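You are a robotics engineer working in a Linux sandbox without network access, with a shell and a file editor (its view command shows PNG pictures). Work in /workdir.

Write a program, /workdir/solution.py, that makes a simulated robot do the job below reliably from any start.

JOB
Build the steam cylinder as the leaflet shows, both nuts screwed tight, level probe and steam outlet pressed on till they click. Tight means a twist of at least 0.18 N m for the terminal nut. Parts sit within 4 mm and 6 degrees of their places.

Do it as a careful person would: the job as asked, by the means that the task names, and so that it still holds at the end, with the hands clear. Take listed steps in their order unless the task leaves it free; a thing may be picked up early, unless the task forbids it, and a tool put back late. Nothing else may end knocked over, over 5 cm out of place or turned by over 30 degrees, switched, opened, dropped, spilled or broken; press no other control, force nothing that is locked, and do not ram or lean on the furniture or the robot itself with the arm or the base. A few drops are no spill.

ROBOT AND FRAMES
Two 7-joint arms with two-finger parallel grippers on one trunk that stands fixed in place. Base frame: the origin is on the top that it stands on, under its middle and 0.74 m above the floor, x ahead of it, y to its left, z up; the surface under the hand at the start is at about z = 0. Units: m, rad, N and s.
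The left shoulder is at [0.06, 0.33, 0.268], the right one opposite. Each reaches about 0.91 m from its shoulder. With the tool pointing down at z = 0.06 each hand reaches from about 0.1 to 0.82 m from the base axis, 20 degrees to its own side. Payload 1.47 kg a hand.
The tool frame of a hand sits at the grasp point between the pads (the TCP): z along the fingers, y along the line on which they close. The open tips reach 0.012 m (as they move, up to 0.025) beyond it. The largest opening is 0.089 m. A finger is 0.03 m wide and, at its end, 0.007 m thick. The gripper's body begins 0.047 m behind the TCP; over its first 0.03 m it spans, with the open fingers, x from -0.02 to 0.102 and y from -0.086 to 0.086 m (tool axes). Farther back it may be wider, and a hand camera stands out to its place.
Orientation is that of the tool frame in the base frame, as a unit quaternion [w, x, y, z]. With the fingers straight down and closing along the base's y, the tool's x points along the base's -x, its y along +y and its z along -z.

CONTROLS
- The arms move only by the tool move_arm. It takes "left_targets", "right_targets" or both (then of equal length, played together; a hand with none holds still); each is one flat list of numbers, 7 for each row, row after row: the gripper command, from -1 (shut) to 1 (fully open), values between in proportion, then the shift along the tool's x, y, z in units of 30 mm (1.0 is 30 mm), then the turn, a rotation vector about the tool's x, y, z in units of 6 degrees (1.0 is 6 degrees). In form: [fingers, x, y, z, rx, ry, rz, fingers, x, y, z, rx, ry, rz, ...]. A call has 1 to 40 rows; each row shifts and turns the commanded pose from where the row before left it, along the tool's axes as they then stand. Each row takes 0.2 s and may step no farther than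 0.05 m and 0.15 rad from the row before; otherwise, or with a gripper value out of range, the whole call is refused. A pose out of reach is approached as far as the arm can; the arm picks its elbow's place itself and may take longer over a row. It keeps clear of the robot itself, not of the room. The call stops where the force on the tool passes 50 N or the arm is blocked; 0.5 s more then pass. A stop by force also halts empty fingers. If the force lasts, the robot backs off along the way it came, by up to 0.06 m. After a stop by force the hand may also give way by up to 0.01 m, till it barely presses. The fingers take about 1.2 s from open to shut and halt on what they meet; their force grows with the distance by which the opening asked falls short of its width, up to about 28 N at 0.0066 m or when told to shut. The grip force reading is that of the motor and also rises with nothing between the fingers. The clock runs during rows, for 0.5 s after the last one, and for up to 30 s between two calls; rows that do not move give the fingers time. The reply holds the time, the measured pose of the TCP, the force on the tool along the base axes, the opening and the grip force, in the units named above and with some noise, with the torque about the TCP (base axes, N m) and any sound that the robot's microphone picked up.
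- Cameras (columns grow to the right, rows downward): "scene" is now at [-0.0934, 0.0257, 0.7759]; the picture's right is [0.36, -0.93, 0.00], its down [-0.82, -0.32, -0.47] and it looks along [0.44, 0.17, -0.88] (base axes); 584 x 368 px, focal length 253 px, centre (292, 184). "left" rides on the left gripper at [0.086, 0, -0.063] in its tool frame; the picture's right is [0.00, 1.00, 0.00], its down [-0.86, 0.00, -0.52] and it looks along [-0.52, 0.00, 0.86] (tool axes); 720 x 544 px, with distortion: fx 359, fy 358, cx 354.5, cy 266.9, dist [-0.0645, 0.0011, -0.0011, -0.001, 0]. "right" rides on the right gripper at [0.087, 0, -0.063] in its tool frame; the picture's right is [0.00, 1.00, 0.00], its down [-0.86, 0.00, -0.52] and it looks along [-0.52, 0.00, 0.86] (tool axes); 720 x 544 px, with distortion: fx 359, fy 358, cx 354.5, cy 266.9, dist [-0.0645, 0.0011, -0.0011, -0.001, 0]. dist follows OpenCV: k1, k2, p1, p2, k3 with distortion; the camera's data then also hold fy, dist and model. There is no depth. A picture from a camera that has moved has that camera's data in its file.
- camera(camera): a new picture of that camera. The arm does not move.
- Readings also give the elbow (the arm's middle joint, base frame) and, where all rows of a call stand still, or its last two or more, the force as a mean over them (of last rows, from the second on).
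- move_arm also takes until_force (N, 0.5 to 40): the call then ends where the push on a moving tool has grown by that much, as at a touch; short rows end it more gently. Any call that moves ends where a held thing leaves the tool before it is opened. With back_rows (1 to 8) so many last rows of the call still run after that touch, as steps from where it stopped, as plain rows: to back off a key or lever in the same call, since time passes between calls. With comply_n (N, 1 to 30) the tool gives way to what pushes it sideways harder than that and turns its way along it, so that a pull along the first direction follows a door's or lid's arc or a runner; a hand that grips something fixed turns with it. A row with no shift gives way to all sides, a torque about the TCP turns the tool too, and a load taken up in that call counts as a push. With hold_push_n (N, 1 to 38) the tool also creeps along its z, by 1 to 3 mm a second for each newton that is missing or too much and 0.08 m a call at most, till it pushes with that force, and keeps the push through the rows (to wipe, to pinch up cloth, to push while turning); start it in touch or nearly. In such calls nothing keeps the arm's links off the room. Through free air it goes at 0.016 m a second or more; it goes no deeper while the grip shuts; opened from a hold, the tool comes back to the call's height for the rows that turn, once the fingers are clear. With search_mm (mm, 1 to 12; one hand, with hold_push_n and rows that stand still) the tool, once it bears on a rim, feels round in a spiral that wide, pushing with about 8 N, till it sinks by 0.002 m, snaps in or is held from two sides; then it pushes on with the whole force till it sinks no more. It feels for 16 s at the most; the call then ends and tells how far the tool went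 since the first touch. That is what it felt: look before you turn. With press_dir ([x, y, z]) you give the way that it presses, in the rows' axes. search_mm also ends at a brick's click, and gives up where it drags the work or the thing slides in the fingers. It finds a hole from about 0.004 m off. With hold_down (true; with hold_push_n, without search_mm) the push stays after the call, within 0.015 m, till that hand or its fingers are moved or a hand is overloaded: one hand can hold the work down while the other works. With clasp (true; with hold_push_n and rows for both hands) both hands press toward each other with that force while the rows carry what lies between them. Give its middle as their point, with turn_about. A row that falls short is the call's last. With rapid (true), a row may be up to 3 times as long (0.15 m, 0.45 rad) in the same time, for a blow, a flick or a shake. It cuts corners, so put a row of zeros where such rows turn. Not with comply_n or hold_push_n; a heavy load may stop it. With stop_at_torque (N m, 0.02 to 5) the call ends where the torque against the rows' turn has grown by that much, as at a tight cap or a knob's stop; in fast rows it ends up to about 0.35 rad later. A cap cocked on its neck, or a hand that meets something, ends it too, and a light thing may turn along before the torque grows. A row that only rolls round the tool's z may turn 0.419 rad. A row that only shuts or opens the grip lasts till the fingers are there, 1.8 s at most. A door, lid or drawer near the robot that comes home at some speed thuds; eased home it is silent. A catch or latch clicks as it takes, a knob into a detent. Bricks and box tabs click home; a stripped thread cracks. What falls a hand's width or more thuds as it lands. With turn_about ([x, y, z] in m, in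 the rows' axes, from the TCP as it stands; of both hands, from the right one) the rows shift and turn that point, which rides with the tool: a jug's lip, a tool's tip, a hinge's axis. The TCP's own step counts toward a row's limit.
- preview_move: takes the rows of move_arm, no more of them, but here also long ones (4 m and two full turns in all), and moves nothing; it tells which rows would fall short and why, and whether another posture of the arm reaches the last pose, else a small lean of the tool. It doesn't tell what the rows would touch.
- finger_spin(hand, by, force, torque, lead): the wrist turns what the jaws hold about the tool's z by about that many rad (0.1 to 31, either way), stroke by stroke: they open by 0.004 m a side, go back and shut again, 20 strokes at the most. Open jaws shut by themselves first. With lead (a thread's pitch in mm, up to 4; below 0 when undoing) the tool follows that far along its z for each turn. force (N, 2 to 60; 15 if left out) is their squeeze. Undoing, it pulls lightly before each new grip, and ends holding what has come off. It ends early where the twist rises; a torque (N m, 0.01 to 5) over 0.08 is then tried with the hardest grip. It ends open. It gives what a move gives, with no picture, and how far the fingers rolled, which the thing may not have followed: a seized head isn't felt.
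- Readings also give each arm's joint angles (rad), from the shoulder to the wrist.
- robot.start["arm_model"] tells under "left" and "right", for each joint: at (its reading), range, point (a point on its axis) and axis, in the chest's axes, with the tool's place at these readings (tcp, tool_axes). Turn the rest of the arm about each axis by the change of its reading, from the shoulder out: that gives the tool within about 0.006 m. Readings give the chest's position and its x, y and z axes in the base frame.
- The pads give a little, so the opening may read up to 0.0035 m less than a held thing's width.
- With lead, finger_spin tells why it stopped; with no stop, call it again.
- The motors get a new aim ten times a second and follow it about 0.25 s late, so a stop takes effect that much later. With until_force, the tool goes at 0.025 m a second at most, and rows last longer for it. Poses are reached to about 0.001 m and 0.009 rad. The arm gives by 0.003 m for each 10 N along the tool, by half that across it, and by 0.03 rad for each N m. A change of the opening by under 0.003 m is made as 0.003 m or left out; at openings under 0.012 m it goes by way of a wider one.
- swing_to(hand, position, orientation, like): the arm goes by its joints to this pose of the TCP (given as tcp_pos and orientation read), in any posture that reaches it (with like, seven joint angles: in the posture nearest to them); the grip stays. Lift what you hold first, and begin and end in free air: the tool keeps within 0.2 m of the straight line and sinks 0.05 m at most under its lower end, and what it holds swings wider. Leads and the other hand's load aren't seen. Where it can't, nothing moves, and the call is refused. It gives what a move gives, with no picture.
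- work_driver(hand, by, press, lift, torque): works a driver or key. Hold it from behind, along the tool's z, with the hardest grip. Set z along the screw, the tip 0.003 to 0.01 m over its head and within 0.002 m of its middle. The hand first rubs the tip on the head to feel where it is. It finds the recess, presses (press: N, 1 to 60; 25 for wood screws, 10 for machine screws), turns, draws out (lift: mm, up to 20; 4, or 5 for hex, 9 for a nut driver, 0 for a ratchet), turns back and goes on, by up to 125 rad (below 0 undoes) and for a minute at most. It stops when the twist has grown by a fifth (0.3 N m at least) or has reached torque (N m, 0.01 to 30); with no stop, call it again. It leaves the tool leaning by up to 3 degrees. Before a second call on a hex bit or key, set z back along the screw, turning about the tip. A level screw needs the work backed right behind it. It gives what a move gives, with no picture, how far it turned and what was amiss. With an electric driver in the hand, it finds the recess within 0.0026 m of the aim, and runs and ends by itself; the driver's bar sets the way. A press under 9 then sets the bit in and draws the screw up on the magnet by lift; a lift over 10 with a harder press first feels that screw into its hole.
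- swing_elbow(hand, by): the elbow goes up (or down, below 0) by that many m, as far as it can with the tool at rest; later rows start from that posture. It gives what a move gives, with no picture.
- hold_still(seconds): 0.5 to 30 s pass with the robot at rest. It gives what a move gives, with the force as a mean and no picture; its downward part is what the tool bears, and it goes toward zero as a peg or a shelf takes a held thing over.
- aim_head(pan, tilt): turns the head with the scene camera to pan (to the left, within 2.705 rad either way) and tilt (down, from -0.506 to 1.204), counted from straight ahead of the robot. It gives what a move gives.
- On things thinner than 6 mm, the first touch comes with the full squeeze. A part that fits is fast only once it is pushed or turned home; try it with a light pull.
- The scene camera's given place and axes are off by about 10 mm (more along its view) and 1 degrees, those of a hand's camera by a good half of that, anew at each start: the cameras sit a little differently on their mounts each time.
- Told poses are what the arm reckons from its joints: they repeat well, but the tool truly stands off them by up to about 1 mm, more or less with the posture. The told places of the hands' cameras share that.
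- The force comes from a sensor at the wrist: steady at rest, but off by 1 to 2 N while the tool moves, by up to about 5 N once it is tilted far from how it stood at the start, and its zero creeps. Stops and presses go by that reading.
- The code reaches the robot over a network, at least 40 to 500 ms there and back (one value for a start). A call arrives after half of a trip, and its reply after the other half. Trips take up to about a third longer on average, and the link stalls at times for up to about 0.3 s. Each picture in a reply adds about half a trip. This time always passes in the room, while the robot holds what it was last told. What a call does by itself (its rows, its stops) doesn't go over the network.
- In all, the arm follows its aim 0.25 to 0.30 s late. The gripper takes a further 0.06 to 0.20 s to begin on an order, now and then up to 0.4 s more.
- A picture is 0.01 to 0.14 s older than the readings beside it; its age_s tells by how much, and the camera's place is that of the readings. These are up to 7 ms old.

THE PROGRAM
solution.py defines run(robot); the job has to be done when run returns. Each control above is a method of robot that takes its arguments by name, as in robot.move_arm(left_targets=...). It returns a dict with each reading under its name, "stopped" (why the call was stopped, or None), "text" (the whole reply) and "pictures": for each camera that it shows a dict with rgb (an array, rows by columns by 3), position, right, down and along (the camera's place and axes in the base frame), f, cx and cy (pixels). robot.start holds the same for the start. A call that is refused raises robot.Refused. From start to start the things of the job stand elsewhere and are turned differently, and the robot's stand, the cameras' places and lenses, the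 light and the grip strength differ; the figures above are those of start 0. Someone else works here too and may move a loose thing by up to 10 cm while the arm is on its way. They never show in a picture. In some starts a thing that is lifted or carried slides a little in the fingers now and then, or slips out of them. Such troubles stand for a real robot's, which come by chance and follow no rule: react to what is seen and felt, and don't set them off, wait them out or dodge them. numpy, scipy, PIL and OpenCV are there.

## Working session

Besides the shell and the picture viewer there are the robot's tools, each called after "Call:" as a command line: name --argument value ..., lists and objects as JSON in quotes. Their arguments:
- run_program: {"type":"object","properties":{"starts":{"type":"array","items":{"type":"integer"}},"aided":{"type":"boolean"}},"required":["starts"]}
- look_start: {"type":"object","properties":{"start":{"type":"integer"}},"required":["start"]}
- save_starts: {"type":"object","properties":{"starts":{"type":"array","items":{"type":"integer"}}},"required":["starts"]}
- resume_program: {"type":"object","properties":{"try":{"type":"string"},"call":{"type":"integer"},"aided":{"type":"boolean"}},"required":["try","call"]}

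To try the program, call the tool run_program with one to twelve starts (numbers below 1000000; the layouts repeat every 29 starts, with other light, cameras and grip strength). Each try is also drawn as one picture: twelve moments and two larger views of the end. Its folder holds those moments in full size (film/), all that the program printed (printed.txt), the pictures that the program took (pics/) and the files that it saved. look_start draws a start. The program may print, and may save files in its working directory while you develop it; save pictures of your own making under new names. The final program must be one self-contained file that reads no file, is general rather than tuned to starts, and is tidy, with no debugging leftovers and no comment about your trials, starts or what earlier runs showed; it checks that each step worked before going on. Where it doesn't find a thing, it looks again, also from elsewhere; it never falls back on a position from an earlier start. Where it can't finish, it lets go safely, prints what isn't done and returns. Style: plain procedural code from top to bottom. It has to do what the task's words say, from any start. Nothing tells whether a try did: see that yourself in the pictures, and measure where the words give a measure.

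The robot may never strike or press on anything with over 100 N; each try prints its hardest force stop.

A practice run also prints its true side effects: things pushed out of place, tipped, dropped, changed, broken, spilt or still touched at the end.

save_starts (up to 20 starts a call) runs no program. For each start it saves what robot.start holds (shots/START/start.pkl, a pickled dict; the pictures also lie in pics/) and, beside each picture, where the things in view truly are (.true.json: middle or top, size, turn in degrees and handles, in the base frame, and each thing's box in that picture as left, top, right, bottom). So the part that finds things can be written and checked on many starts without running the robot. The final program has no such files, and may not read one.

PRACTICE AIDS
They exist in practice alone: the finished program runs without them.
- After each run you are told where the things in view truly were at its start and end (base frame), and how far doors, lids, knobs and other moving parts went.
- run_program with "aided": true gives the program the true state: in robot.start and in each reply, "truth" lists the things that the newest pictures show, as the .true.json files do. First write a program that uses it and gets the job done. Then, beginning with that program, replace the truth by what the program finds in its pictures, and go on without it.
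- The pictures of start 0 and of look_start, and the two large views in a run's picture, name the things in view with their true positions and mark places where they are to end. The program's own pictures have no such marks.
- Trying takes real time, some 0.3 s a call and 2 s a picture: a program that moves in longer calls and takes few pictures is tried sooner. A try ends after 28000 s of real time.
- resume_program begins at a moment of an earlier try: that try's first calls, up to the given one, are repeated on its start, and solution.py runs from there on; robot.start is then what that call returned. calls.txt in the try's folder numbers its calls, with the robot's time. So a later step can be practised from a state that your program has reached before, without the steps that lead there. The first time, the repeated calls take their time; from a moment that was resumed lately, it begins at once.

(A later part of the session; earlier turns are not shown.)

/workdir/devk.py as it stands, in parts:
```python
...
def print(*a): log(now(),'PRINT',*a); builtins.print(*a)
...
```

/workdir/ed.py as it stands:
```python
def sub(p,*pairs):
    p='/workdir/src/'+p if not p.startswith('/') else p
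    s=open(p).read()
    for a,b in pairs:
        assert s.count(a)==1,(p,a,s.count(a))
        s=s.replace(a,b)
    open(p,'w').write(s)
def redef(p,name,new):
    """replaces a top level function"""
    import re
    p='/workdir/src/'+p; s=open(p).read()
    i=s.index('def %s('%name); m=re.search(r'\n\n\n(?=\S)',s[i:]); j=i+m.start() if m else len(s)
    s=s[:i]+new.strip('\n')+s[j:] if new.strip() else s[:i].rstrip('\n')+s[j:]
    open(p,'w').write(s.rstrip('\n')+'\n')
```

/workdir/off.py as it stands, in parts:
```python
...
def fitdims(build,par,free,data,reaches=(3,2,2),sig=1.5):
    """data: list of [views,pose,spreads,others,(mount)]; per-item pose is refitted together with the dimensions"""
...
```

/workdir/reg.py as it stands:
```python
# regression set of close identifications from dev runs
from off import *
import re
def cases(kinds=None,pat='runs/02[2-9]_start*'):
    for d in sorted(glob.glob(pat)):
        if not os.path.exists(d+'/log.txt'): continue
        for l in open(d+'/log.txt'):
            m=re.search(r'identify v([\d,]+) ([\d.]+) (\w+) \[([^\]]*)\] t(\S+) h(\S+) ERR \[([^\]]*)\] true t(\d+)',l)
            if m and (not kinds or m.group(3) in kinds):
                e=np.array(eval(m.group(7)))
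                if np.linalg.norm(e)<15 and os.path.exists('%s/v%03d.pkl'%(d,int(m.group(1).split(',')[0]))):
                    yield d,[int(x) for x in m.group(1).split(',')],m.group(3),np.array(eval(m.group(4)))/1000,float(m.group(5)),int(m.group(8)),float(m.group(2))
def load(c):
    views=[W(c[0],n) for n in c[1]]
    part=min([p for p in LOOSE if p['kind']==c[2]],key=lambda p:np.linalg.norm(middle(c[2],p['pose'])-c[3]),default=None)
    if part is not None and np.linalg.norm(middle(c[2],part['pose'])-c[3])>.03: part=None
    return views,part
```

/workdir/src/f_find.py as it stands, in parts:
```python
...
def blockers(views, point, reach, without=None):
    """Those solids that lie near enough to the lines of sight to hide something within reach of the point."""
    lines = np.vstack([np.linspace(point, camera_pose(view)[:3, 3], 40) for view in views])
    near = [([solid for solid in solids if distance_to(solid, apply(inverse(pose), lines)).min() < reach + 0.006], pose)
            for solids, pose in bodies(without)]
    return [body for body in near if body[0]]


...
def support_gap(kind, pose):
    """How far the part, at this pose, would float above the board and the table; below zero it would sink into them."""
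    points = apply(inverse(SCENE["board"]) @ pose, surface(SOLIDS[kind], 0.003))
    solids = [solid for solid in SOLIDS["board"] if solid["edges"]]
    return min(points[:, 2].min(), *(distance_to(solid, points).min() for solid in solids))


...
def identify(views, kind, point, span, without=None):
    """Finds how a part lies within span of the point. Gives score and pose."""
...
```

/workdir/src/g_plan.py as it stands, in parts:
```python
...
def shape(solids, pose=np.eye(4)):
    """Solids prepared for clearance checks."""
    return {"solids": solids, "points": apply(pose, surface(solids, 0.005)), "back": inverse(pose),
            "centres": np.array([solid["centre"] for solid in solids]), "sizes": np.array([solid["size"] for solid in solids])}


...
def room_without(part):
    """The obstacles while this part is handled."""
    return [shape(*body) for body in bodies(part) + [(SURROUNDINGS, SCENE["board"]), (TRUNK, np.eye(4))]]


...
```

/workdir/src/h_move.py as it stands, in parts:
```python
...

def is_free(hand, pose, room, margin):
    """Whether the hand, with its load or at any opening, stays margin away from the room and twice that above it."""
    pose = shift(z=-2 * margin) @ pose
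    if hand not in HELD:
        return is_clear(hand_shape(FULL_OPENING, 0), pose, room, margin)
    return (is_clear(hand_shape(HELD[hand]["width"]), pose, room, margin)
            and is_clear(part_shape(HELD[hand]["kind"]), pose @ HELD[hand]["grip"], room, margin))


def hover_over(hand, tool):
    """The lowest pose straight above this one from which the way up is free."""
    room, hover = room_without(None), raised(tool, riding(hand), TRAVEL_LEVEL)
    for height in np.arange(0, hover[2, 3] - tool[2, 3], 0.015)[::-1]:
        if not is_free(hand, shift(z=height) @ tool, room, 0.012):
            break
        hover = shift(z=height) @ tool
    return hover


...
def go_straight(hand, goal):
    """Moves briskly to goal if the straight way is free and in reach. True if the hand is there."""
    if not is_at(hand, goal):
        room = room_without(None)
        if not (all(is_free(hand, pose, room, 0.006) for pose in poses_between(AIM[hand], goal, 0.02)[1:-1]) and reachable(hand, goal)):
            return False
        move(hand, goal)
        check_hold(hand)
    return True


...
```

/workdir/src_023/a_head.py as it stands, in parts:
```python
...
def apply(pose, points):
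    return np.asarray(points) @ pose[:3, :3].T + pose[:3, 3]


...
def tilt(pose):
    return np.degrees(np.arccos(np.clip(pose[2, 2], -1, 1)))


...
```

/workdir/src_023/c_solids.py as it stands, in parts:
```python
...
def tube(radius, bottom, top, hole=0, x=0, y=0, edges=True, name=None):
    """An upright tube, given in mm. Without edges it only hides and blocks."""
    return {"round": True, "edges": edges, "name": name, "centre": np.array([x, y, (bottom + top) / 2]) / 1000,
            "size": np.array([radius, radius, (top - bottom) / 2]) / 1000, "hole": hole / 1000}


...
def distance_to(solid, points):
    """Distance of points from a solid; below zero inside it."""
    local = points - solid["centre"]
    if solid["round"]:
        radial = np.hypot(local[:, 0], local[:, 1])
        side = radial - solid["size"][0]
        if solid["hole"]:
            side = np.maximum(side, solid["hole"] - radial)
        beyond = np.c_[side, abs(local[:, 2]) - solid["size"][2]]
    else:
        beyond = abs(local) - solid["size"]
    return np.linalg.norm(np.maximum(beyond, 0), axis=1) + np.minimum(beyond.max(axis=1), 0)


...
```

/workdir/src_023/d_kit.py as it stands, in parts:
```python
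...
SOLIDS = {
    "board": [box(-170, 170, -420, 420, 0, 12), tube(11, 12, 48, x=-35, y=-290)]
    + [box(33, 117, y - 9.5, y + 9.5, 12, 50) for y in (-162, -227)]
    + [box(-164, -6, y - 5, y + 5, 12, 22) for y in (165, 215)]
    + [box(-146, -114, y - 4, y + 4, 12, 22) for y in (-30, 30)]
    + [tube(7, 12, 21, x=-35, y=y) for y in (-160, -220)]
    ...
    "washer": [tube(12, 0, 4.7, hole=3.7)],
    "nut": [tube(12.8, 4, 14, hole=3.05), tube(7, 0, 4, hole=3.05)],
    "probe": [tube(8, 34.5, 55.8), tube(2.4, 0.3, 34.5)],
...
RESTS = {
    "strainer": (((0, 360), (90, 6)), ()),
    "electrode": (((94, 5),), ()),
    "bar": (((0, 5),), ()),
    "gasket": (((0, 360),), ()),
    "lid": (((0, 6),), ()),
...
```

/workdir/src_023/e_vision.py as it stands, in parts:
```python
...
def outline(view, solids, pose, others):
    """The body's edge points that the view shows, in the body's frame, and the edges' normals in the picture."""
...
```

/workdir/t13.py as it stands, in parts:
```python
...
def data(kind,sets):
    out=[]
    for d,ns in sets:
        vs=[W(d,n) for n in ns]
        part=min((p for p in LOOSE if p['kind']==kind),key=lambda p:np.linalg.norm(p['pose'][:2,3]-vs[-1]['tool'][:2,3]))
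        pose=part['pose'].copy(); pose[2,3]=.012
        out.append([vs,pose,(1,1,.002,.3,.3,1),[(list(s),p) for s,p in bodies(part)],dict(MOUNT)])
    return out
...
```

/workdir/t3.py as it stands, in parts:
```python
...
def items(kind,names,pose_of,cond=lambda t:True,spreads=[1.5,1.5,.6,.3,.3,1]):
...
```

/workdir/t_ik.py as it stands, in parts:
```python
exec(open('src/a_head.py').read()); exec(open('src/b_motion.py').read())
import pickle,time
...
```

```bash
cd /workdir && python3 - <<'E'
from ed import *
sub('h_move.py',('''def is_free(''','''def whole_room():
    """The obstacles for brisk moves. They include the room over the cylinder, where a part may just have been set."""
    return room_without(None) + [shape([tube(62, 133, 1000 * OVER_STUDS)], SCENE["shell"])]


def is_free('''),
("room, hover = room_without(None), raised","room, hover = whole_room(), raised"),
('''        room = room_without(None)
        if not (all(is_free''','''        room = whole_room()
        if not (all(is_free'''))
E
python3 -m cProfile -s cumtime mock.py 12 2>&1 | head -75 | tail -52 | cut -c1-150
```

```text
   Ordered by: cumulative time

   ncalls  tottime  percall  cumtime  percall filename:lineno(function)
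    406/1    0.003    0.000   97.826   97.826 {built-in method builtins.exec}
        1    0.001    0.001   97.826   97.826 mock.py:1(<module>)
        1    0.000    0.000   97.386   97.386 j_build.py:188(run)
       12    0.001    0.000   95.096    7.925 j_build.py:165(do_step)
       12    0.003    0.000   86.069    7.172 j_build.py:147(bring_to_seat)
    13657    0.059    0.000   55.974    0.004 g_plan.py:71(is_clear)
690264/577275    0.251    0.000   55.846    0.000 {built-in method builtins.all}
   109969    0.816    0.000   54.320    0.000 g_plan.py:64(keeps_off)
299625/108    0.093    0.000   53.130    0.492 {built-in method builtins.next}
       36    0.000    0.000   53.127    1.476 j_build.py:155(<genexpr>)
      122    0.014    0.000   47.217    0.387 h_move.py:117(approach)
1486/1058    0.004    0.000   44.615    0.042 {built-in method builtins.any}
       36    0.001    0.000   44.244    1.229 g_plan.py:215(plans)
      231    0.161    0.001   43.028    0.186 g_plan.py:195(transfers)
    49794    0.145    0.000   41.312    0.001 g_plan.py:76(<genexpr>)
   980798   40.355    0.000   40.355    0.000 {method 'reduce' of 'numpy.ufunc' objects}
   246146    0.227    0.000   38.712    0.000 g_plan.py:68(<genexpr>)
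       56    0.002    0.000   38.503    0.688 g_plan.py:222(<genexpr>)
   138027    8.026    0.000   38.241    0.000 c_solids.py:25(distance_to)
   267337    2.176    0.000   35.713    0.000 g_plan.py:181(placements)
    33015    0.068    0.000   35.435    0.001 g_plan.py:201(<genexpr>)
     3002    0.026    0.000   33.207    0.011 h_move.py:41(is_free)
      325    0.015    0.000   30.870    0.095 h_move.py:50(hover_over)
   279010    0.112    0.000   25.900    0.000 {method 'max' of 'numpy.ndarray' objects}
   279010    0.063    0.000   25.788    0.000 _methods.py:41(_amax)
       35    0.007    0.000   24.675    0.705 h_move.py:176(close_views)
       74    0.000    0.000   23.980    0.324 h_move.py:144(views_from)
      203    0.010    0.000   19.501    0.096 h_move.py:96(rise)
      187    0.002    0.000   17.518    0.094 h_move.py:70(go_straight)
     5236    0.125    0.000   17.297    0.003 f_find.py:15(surface)
     5075    0.022    0.000   17.296    0.003 g_plan.py:43(shape)
       19    0.003    0.000   17.215    0.906 h_move.py:194(inspect)
    32256    2.025    0.000   17.097    0.001 c_solids.py:56(edges_of)
      548    0.005    0.000   16.397    0.030 g_plan.py:59(room_without)
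      473    0.003    0.000   14.652    0.031 h_move.py:36(whole_room)
       18    0.002    0.000   14.591    0.811 i_handle.py:52(present)
    75076    0.036    0.000   14.044    0.000 g_plan.py:75(<genexpr>)
     1311    0.003    0.000   12.454    0.009 h_move.py:74(<genexpr>)
   560446    4.793    0.000   10.810    0.000 c_solids.py:60(line)
   496267    2.007    0.000   10.403    0.000 _linalg.py:2623(norm)
       12    0.000    0.000   10.261    0.855 j_build.py:52(insert)
       20    0.001    0.000    9.324    0.466 mock.py:51(come_down_on)
       20    0.000    0.000    9.323    0.466 i_handle.py:5(come_down_on)
       63    0.001    0.000    9.242    0.147 h_move.py:103(lift_clear)
       18    0.000    0.000    8.883    0.493 i_handle.py:21(pick)
       16    0.002    0.000    7.510    0.469 j_build.py:67(find_seated)
   438309    0.158    0.000    6.874    0.000 {method 'min' of 'numpy.ndarray' objects}
   438309    0.094    0.000    6.716    0.000 _methods.py:45(_amin)
```

```bash
cd /workdir && python3 - <<'E'
from ed import *
sub('a_head.py',("return np.asarray(points) @ pose[:3, :3].T + pose[:3, 3]","return (pose[:3, :3] @ np.transpose(points)).T + pose[:3, 3]"))
sub('c_solids.py',('''beyond = np.c_[side, abs(local[:, 2]) - solid["size"][2]]''','''beyond = np.array([side, abs(local[:, 2]) - solid["size"][2]]).T'''))
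E
time python3 mock.py 12 | tail -1
cat > t25.py <<'E'
from reg import *
R=pickle.load(open('reg.pkl','rb')); data=[]
for c,s,pose in R:
    if c[2]=='nut' and abs(tilt(pose)-c[5])<8 and c[5] in (180,90,0):
        views,part=load(c); data.append([views,pose,(1,1,.5,.5,.5,.5),blockers(views,c[3],.03,part),dict(MOUNT)])
print(len(data))
build=lambda p:[tube(p['R'],p['z'],14,hole=p['h']),tube(p['r'],0,p['z'],hole=p['c'])]
fitdims(build,dict(R=12.8,z=4,h=3.05,r=7,c=3.7),['R','z','h','r','c'],data,(3,2,2,2))
E
python3 t25.py
```

```text
layout 12 robot time 1255 calls 548 cpu 36
58
score 0.52 {'R': (12.78, 0.01), 'z': (4.04, 0.04), 'h': (3.12, 0.03), 'r': (7.41, 0.03), 'c': (3.91, 0.04)}
real	0m36.321s
user	0m36.046s
sys	0m0.448s
```

```bash
cd /workdir && python3 - <<'E'
from ed import *
sub('d_kit.py',("[tube(12.8, 4, 14, hole=3.05), tube(7, 0, 4, hole=3.05)]","[tube(12.8, 4, 14, hole=3.1), tube(7.4, 0, 4, hole=3.9)]"))
E
cat > t26.py <<'E'
from reg import *
full=RESTS['nut']
for c in cases(['nut']):
    views,part=load(c); out=[]
    others=blockers(views,c[3],.03,part)
    for rest in full[0][:2] if c[5] in(0,180) else ():
        RESTS['nut']=((rest,),()); s,p=identify(views,'nut',c[3],.014,part)
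        n=sum(len(outline(v,SOLIDS['nut'],p,others)[0]) for v in views)
        out.append('%.2f n%d g%.1f'%(s,n,support_gap('nut',p)*1000))
    RESTS['nut']=full
    if out: print(c[0][5:],c[1],c[5],out)
E
python3 t26.py | sort -k4 | awk '{print}' | head -70
```

```text
023_start91 [104, 105] 0 ['0.50 n143 g0.2', '0.25 n225 g2.3']
023_start91 [106, 107] 0 ['0.50 n143 g0.2', '0.27 n225 g2.3']
023_start112 [91, 92] 0 ['0.50 n144 g0.1', '0.25 n218 g2.2']
023_start94 [86, 87] 0 ['0.50 n144 g0.6', '0.25 n218 g2.4']
023_start106 [67, 68] 0 ['0.51 n142 g-0.2', '0.29 n228 g2.1']
023_start106 [84, 85] 0 ['0.51 n145 g0.0', '0.26 n228 g2.3']
022_start69 [191, 192] 0 ['0.51 n146 g0.4', '0.23 n228 g2.6']
022_start68 [107, 108] 0 ['0.51 n149 g0.2', '0.26 n238 g2.3']
023_start91 [67, 68] 0 ['0.52 n146 g0.2', '0.25 n228 g2.4']
022_start59 [71, 72] 0 ['0.53 n141 g0.5', '0.24 n220 g2.7']
023_start99 [110, 111] 0 ['0.53 n145 g-0.0', '0.26 n229 g2.6']
023_start103 [67, 68] 0 ['0.53 n146 g0.6', '0.24 n224 g2.6']
023_start98 [135, 136] 0 ['0.53 n150 g-0.1', '0.29 n228 g2.1']
023_start112 [74, 75] 0 ['0.53 n152 g0.3', '0.22 n239 g2.5']
023_start92 [78, 79] 0 ['0.54 n140 g-0.3', '0.32 n222 g1.9']
023_start103 [80, 81] 0 ['0.54 n143 g0.0', '0.27 n225 g2.2']
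023_start97 [71, 72] 0 ['0.54 n144 g0.4', '0.24 n228 g2.5']
023_start94 [77, 78] 0 ['0.54 n150 g-0.2', '0.27 n241 g2.5']
023_start90 [67, 68] 0 ['0.54 n152 g1.0', '0.19 n236 g2.9']
022_start68 [103, 104] 0 ['0.55 n130 g0.0', '0.28 n198 g1.7']
022_start74 [67, 68] 0 ['0.55 n143 g0.1', '0.24 n226 g2.7']
023_start88 [69, 70] 0 ['0.55 n150 g0.3', '0.26 n232 g2.5']
023_start103 [76, 77] 0 ['0.56 n126 g-0.2', '0.28 n198 g1.6']
023_start88 [78, 79] 0 ['0.56 n150 g0.3', '0.26 n231 g2.4']
023_start97 [80, 81] 0 ['0.57 n144 g1.1', '0.20 n227 g2.8']
023_start97 [67, 68] 0 ['0.58 n133 g0.1', '0.28 n206 g2.0']
023_start88 [82, 83] 0 ['0.58 n146 g-0.3', '0.28 n236 g2.5']
022_start69 [111, 112] 0 ['0.59 n140 g0.2', '0.28 n221 g2.4']
023_start114 [67, 68] 0 ['0.59 n143 g0.3', '0.24 n226 g3.1']
022_start65 [88, 89] 0 ['0.60 n137 g0.3', '0.25 n221 g2.9']
023_start99 [78, 79] 0 ['0.60 n146 g-0.0', '0.29 n226 g2.7']
023_start92 [69, 70] 0 ['0.61 n138 g0.3', '0.26 n222 g2.8']
023_start114 [76, 77] 0 ['0.61 n142 g0.5', '0.24 n223 g2.9']
023_start90 [76, 77] 0 ['0.61 n153 g0.1', '0.27 n236 g2.8']
023_start88 [117, 118] 180 ['0.34 n149 g-2.2', '0.45 n237 g-0.1']
023_start91 [80, 81] 180 ['0.35 n143 g-2.7', '0.51 n190 g-0.2']
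023_start91 [95, 96] 180 ['0.37 n142 g-2.6', '0.53 n227 g-0.1']
023_start91 [93, 94] 180 ['0.37 n143 g-2.3', '0.53 n191 g-0.4']
023_start99 [102, 103] 180 ['0.37 n143 g-2.4', '0.48 n228 g-0.0']
023_start99 [87, 88] 180 ['0.38 n137 g-0.4', '0.46 n231 g0.3']
023_start88 [104, 105] 180 ['0.38 n148 g-1.9', '0.45 n237 g-0.0']
023_start98 [170, 171] 180 ['0.39 n138 g-2.2', '0.46 n222 g-0.0']
023_start88 [106, 107] 180 ['0.39 n145 g-1.7', '0.46 n233 g0.2']
023_start99 [98, 99] 180 ['0.39 n146 g-2.8', '0.54 n228 g0.0']
023_start88 [115, 116] 180 ['0.39 n148 g-2.1', '0.48 n237 g-0.1']
023_start88 [126, 127] 180 ['0.40 n147 g-1.7', '0.45 n237 g0.3']
023_start98 [168, 169] 180 ['0.41 n138 g-2.3', '0.47 n222 g0.3']
023_start99 [96, 97] 180 ['0.41 n141 g-2.6', '0.55 n220 g-0.2']
023_start91 [76, 77] 180 ['0.41 n142 g-2.4', '0.52 n223 g-0.2']
023_start88 [128, 129] 180 ['0.42 n145 g-1.7', '0.47 n229 g0.5']
022_start62 [89, 90] 180 ['0.46 n135 g-2.4', '0.52 n220 g0.3']
```

```bash
cd /workdir && python3 - <<'E'
import glob,re,collections,numpy as np
S=collections.defaultdict(list); N=collections.defaultdict(list)
for f in glob.glob('runs/02[2-3]*/log.txt'):
    k=None
    for l in open(f):
        m=re.search(r'STEP \d+ (\w+)',l)
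        if m: k=m.group(1)
        m=re.search(r'seated v\S+ (\S+) dz (\S+) (\w+) \S+ \S+ \S+ t(\S+) h\S+ ERR \[([^\]]*)\] true t(\d+)',l)
        if m: S[m.group(3)+('+' if float(m.group(2))>4 else '')].append([float(m.group(1)),float(m.group(2)),float(m.group(4)),float(m.group(6))]+eval('['+m.group(5)+']'))
        m=re.search(r'seated v\S+ (\S+) None',l)
        if m: N[k].append(float(m.group(1)))
np.set_printoptions(suppress=True,linewidth=150)
for k,a in S.items(): a=np.array(a); print(k,len(a),'min',a.min(0),'max',a.max(0))
print(dict(N))
E
```

```text
strainer 18 min [ 0.42 -1.    0.2   0.   -1.2  -1.8  -1.  ] max [0.51 0.5  1.3  0.   1.7  1.2  0.5 ]
electrode 36 min [ 0.39  0.1   0.1   0.   -1.7  -1.8   0.1 ] max [0.54 2.5  2.2  2.   1.6  1.8  2.5 ]
bar 18 min [ 0.6  0.3  1.2  0.  -1.9 -1.8  0.3] max [0.73 1.6  9.2  0.   1.4  1.2  1.6 ]
gasket 18 min [ 0.62 -0.5   0.1   0.   -1.5  -2.2  -1.  ] max [ 0.81  0.    1.1   0.    0.8   1.2  -0.5 ]
lid 18 min [ 0.48  0.1   0.    0.   -2.   -1.3   0.1 ] max [0.59 3.5  2.1  2.   1.2  1.5  0.6 ]
washer 36 min [ 0.48 -0.8   0.3   0.   -1.6  -1.7  -1.3 ] max [0.66 1.   2.3  0.   1.1  1.8  0.5 ]
nut 28 min [ 0.47 -3.5   0.    0.   -2.2  -2.   -3.5 ] max [  0.6   1.9   2.2 180.    2.    1.7   1.9]
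nut+ 27 min [ 0.45  5.4   0.3   0.   -1.1  -1.7  -0.6 ] max [0.59 7.7  2.6  1.   1.8  1.1  1.7 ]
probe+ 9 min [ 0.45 12.2   0.5   0.   -1.6  -1.2  -1.9 ] max [ 0.65 21.7   2.4   3.    0.8   1.1  -0.3 ]
probe 9 min [ 0.55 -1.3   0.2   0.   -0.8  -1.1  -1.6 ] max [0.68 0.9  1.6  1.   0.8  1.3  0.1 ]
outlet 18 min [ 0.49  0.4   0.1   0.   -1.4  -1.2   0.4 ] max [0.54 2.2  0.5  0.   0.7  0.9  1.2 ]
{'bar': [0.04, 0.02, 0.02, 0.03], 'lid': [0.09, 0.05, 0.05, 0.05, 0.05], 'washer': [0.08, 0.06, 0.06], 'nut': [0.07, 0.06, 0.07, 0.06, 0.06, 0.06, 0.06, 0.05, 0.06, 0.07, 0.06, 0.06, 0.06], 'probe': [0.05, 0.07, 0.06, 0.07, 0.06], 'gasket': [0.11], 'strainer': [0.06], 'electrode': [0.13]}
```

```bash
cd /workdir && grep -H "seated.*lid" runs/02[23]*/log.txt | cut -c6-170; f=$(grep -l "seated.*dz 3.5 lid" runs/02[23]*/log.txt); echo $f; awk '/STEP 4/{f=1} /STEP 7/{f=0} f' $f | cut -c1-220 | tail -32
```

```text
022_start59/log.txt: 516.5   35 #295   seated v57,58 0.51 dz 0.5 lid [354.8, 129.8, 154.5] t0.3 h-0 ERR [-1.2, 0.8, 0.5] true t0 y-90
022_start62/log.txt: 716.9   62 #360   seated v75,76 0.55 dz 0.2 lid [354.8, 229.5, 154.2] t0.3 h-0 ERR [-1.2, -0.5, 0.2] true t0 y-90
022_start65/log.txt: 859.8   65 #368   seated v74,75 0.48 dz 0.2 lid [354.4, 181.5, 154.2] t0.4 h1 ERR [-0.6, 1.5, 0.2] true t0 y-89
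022_start68/log.txt: 966.4   79 #431   seated v89,90 0.52 dz 3.1 lid [355.3, 78.8, 157.1] t2.1 h0 ERR [0.3, -1.2, 0.1] true t2 y-90
022_start69/log.txt: 836.0   95 #439   seated v97,98 0.55 dz 0.1 lid [355.9, 80.5, 154.1] t0.2 h0 ERR [-0.1, 0.5, 0.1] true t0 y-90
022_start74/log.txt: 488.5   34 #281   seated v53,54 0.53 dz 0.3 lid [357.0, 130.1, 154.3] t0.2 h0 ERR [1.0, 0.1, 0.3] true t0 y-90
023_start103/log.txt: 482.3   37 #279   seated v53,54 0.54 dz 0.2 lid [355.1, 130.3, 154.2] t0.2 h0 ERR [-0.9, 0.3, 0.2] true t0 y-90
023_start106/log.txt: 485.1   37 #282   seated v53,54 0.57 dz 0.3 lid [354.9, 179.5, 154.3] t0.0 h-0 ERR [-0.1, -0.5, 0.3] true t0 y-90
023_start112/log.txt: 568.3   52 #308   seated v60,61 0.53 dz 0.6 lid [354.5, 180.9, 154.6] t0.2 h1 ERR [0.5, -0.1, 0.6] true t0 y-89
023_start114/log.txt: 479.5   36 #281   seated v53,54 0.53 dz 0.5 lid [353.7, 180.1, 154.5] t0.2 h1 ERR [-0.3, -0.9, 0.5] true t0 y-89
023_start88/log.txt: 525.8   41 #286   seated v55,56 0.53 dz 0.3 lid [356.2, 127.7, 154.3] t0.1 h-0 ERR [1.2, -1.3, 0.3] true t0 y-90
023_start90/log.txt: 522.8   37 #287   seated v53,54 0.53 dz 0.5 lid [354.0, 179.1, 154.5] t0.1 h-1 ERR [-2.0, -0.9, 0.5] true t0 y-91
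023_start91/log.txt: 640.9   38 #280   seated v53,54 0.53 dz 0.1 lid [353.0, 228.7, 154.1] t0.3 h1 ERR [-1.0, -0.3, 0.1] true t0 y-89
023_start92/log.txt: 532.1   36 #288   seated v55,56 0.55 dz 3.5 lid [355.7, 129.2, 157.5] t1.8 h-0 ERR [-0.3, -0.8, 0.5] true t2 y-90
023_start94/log.txt: 668.4   56 #340   seated v63,64 0.57 dz 0.5 lid [353.9, 179.3, 154.5] t0.2 h-0 ERR [-1.1, -0.7, 0.5] true t0 y-90
023_start97/log.txt: 601.1   41 #283   seated v53,54 0.56 dz 0.1 lid [356.4, 80.2, 154.1] t0.2 h1 ERR [0.4, 1.2, 0.1] true t0 y-89
023_start98/log.txt: 518.5   41 #281   seated v53,54 0.59 dz 0.3 lid [354.8, 81.1, 154.3] t0.2 h0 ERR [-0.2, 1.1, 0.3] true t0 y-90
023_start99/log.txt: 633.7   54 #318   seated v64,65 0.54 dz 0.5 lid [354.6, 179.9, 154.5] t0.2 h1 ERR [-1.4, 0.9, 0.5] true t0 y-89
runs/023_start92/log.txt
 420.6   30 #223 STEP 4 gasket
 433.1   31 #230   identify v45,46 0.70 gasket [269.6, 319.3, 24.8] t0.1 h0 ERR [-0.4, -0.7, -0.2] true t0 y-90
 433.1   31 #230   grasp left y-237 l0 [329.8, 357.7, 48.3] w 0.008400000000000001 open 0.0224 pad [0.0, 0.0, 23.6]
 442.1   31 #235   follow v47 0.62 d [-0.4, 0.2, 0.0] gasket [269.2, 319.5, 24.6] t0.1 h0 ERR [-0.8, -0.5, -0.4] true t0 y-90
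 456.5   32 #243   grip v48 0.7 d [0.0, 0.6, -1.8] [-0.2, -0.0, -1.0] w 0.0084 gasket [355.3, 127.7, 175.6] t0.2 h122 ERR [-0.7, -0.3, 1.6] true t0 y-90 PRIOR  [-0.9, 1.2, 0.3] 
 456.5   32 #243   review v48 [354.9, 129.4, 0.5] 0.2 p[0.5, -0.2] c[0.5, 50.9] s[0.8, 50.7] c[0.2, -47.9] s[0.1, -47.2] [[0.355, 0.13, 0.081]]
 463.0   32 #248   sink True dz 0.8 F [-1.5, 1.4, 5.4]
 474.8   33 #256   review v49,50 [354.9, 129.4, 0.5] 0.1 p[0.5, -0.2] c[0.5, 50.9] s[0.8, 50.7] c[0.2, -47.9] s[0.1, -47.2] [[0.355, 0.13, 0.081]]
 474.8   33 #256   seated v49,50 0.72 dz -0.1 gasket [355.6, 128.9, 139.4] t0.4 h0 ERR [-0.4, -1.1, -0.6] true t0 y-91
 474.8   33 #256 STEP 5 lid
 487.7   34 #263   identify v51,52 0.58 lid [440.0, 319.3, 25.1] t0.1 h-0 ERR [0.0, -0.7, 1.1] true t0 y-90
 487.7   34 #263   grasp left y-180 l0 [440.0, 319.3, 45.0] w 0.024 open 0.0380 pad [0.0, 0.0, 16.9]
 498.4   35 #268   follow v53 0.33 d [-0.6, 0.3, 0.0] lid [439.4, 319.6, 24.1] t0.1 h-0 ERR [-0.6, -0.4, 0.1] true t0 y-90
 512.6   35 #276   grip v54 0.24 d [0.0, 0.7, -0.3] [0.0, -0.0, -0.1] w 0.026 lid [354.3, 128.5, 218.4] t0.3 h-0 ERR [-0.7, -0.5, 0.4] true t0 y-90 PRIOR  [-0.3, 0.2, 0.5] 
 512.6   35 #276   review v54 [355.3, 129.1, 0.0] -0.0 p[0.4, -0.1] c[0.5, 50.7] s[0.6, 50.6] c[0.3, -47.6] s[-0.0, -47.3] [[0.355, 0.13, 0.081]]
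 518.2   35 #278   sink True dz -2.4 F [0.1, 0.2, -0.5]
 521.1   35 #280   sink True dz 2.6 F [-0.3, 1.1, 0.6]
 532.1   36 #288   review v55,56 [354.9, 129.2, 0.7] 0.3 p[0.4, -0.1] c[0.5, 50.7] s[0.6, 50.6] c[0.3, -47.6] s[-0.0, -47.3] [[0.355, 0.13, 0.081]]
 532.1   36 #288   seated v55,56 0.55 dz 3.5 lid [355.7, 129.2, 157.5] t1.8 h-0 ERR [-0.3, -0.8, 0.5] true t2 y-90
 532.1   36 #288 STEP 6 washer
 550.0   36 #297   identify v57,58 0.57 washer [319.7, -91.5, 24.2] t0.0 h0 ERR [-0.3, -1.5, 0.2] true t0 y-90
 550.0   37 #297   grasp right y-131 l0 [319.7, -91.5, 43.8] w 0.024 open 0.0380 pad [0.0, 0.0, 20.4]
 560.0   37 #302   follow v59 0.59 d [-0.2, -0.1, -0.0] washer [319.5, -91.6, 23.5] t0.0 h0 ERR [-0.5, -1.6, -0.5] true t0 y-90
 576.4   37 #310   grip v60 0.35 d [-0.0, 0.9, -1.9] [0.0, 0.0, 0.1] w 0.024 washer [355.4, 178.7, 209.8] t0.3 h-127 ERR [0.4, -1.3, 0.8] true t0 y-86 PRIOR  [-0.7, -1.2, -0.9] 
 576.4   37 #310   review v60 [355.2, 128.4, 0.6] -0.4  [[0.355, 0.13, 0.081]]
 581.5   37 #312   sink True dz 1.2 F [-0.6, 0.1, 4.0]
 596.1   38 #320   review v61,62 [355.4, 129.1, 0.5] -0.0  [[0.355, 0.13, 0.081]]
 596.1   38 #320   seated v61,62 0.56 dz 0.3 washer [355.8, 179.7, 164.8] t1.5 h-0 ERR [-0.2, -1.3, -0.2] true t0 y-87
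```

```bash
cd /workdir; ls; wc -l src/*.py
```

```text
__pycache__
a.txt
allmock.sh
b.txt
cal.pkl
calL0.npy
dev.py
dev2.py
devk.py
ed.py
gs.py
loader.py
m1.pkl
m1.py
m2.pkl
m2.py
meas.py
mock.py
mont.py
o.png
off.py
pics
reg.pkl
reg.py
runs
shots
solution.py
src
src_021
src_023
st.pkl
st30.pkl
st33.pkl
st36.pkl
st39.pkl
st40.pkl
st44.pkl
st45.pkl
st54.pkl
start0
t1.py
t10.py
t11.py
t12.py
t13.py
t14.py
t2.py
t20.py
t21.py
t22.py
t23.py
t24.py
t25.py
t26.py
t3.py
t4.py
t5.py
t6.py
t7.py
t8.py
t8h.py
t9.py
t_ik.py
tab.py
v
   88 src/a_head.py
  154 src/b_motion.py
  107 src/c_solids.py
   80 src/d_kit.py
  169 src/e_vision.py
  188 src/f_find.py
  226 src/g_plan.py
  238 src/h_move.py
   88 src/i_handle.py
  209 src/j_build.py
 1547 total
```

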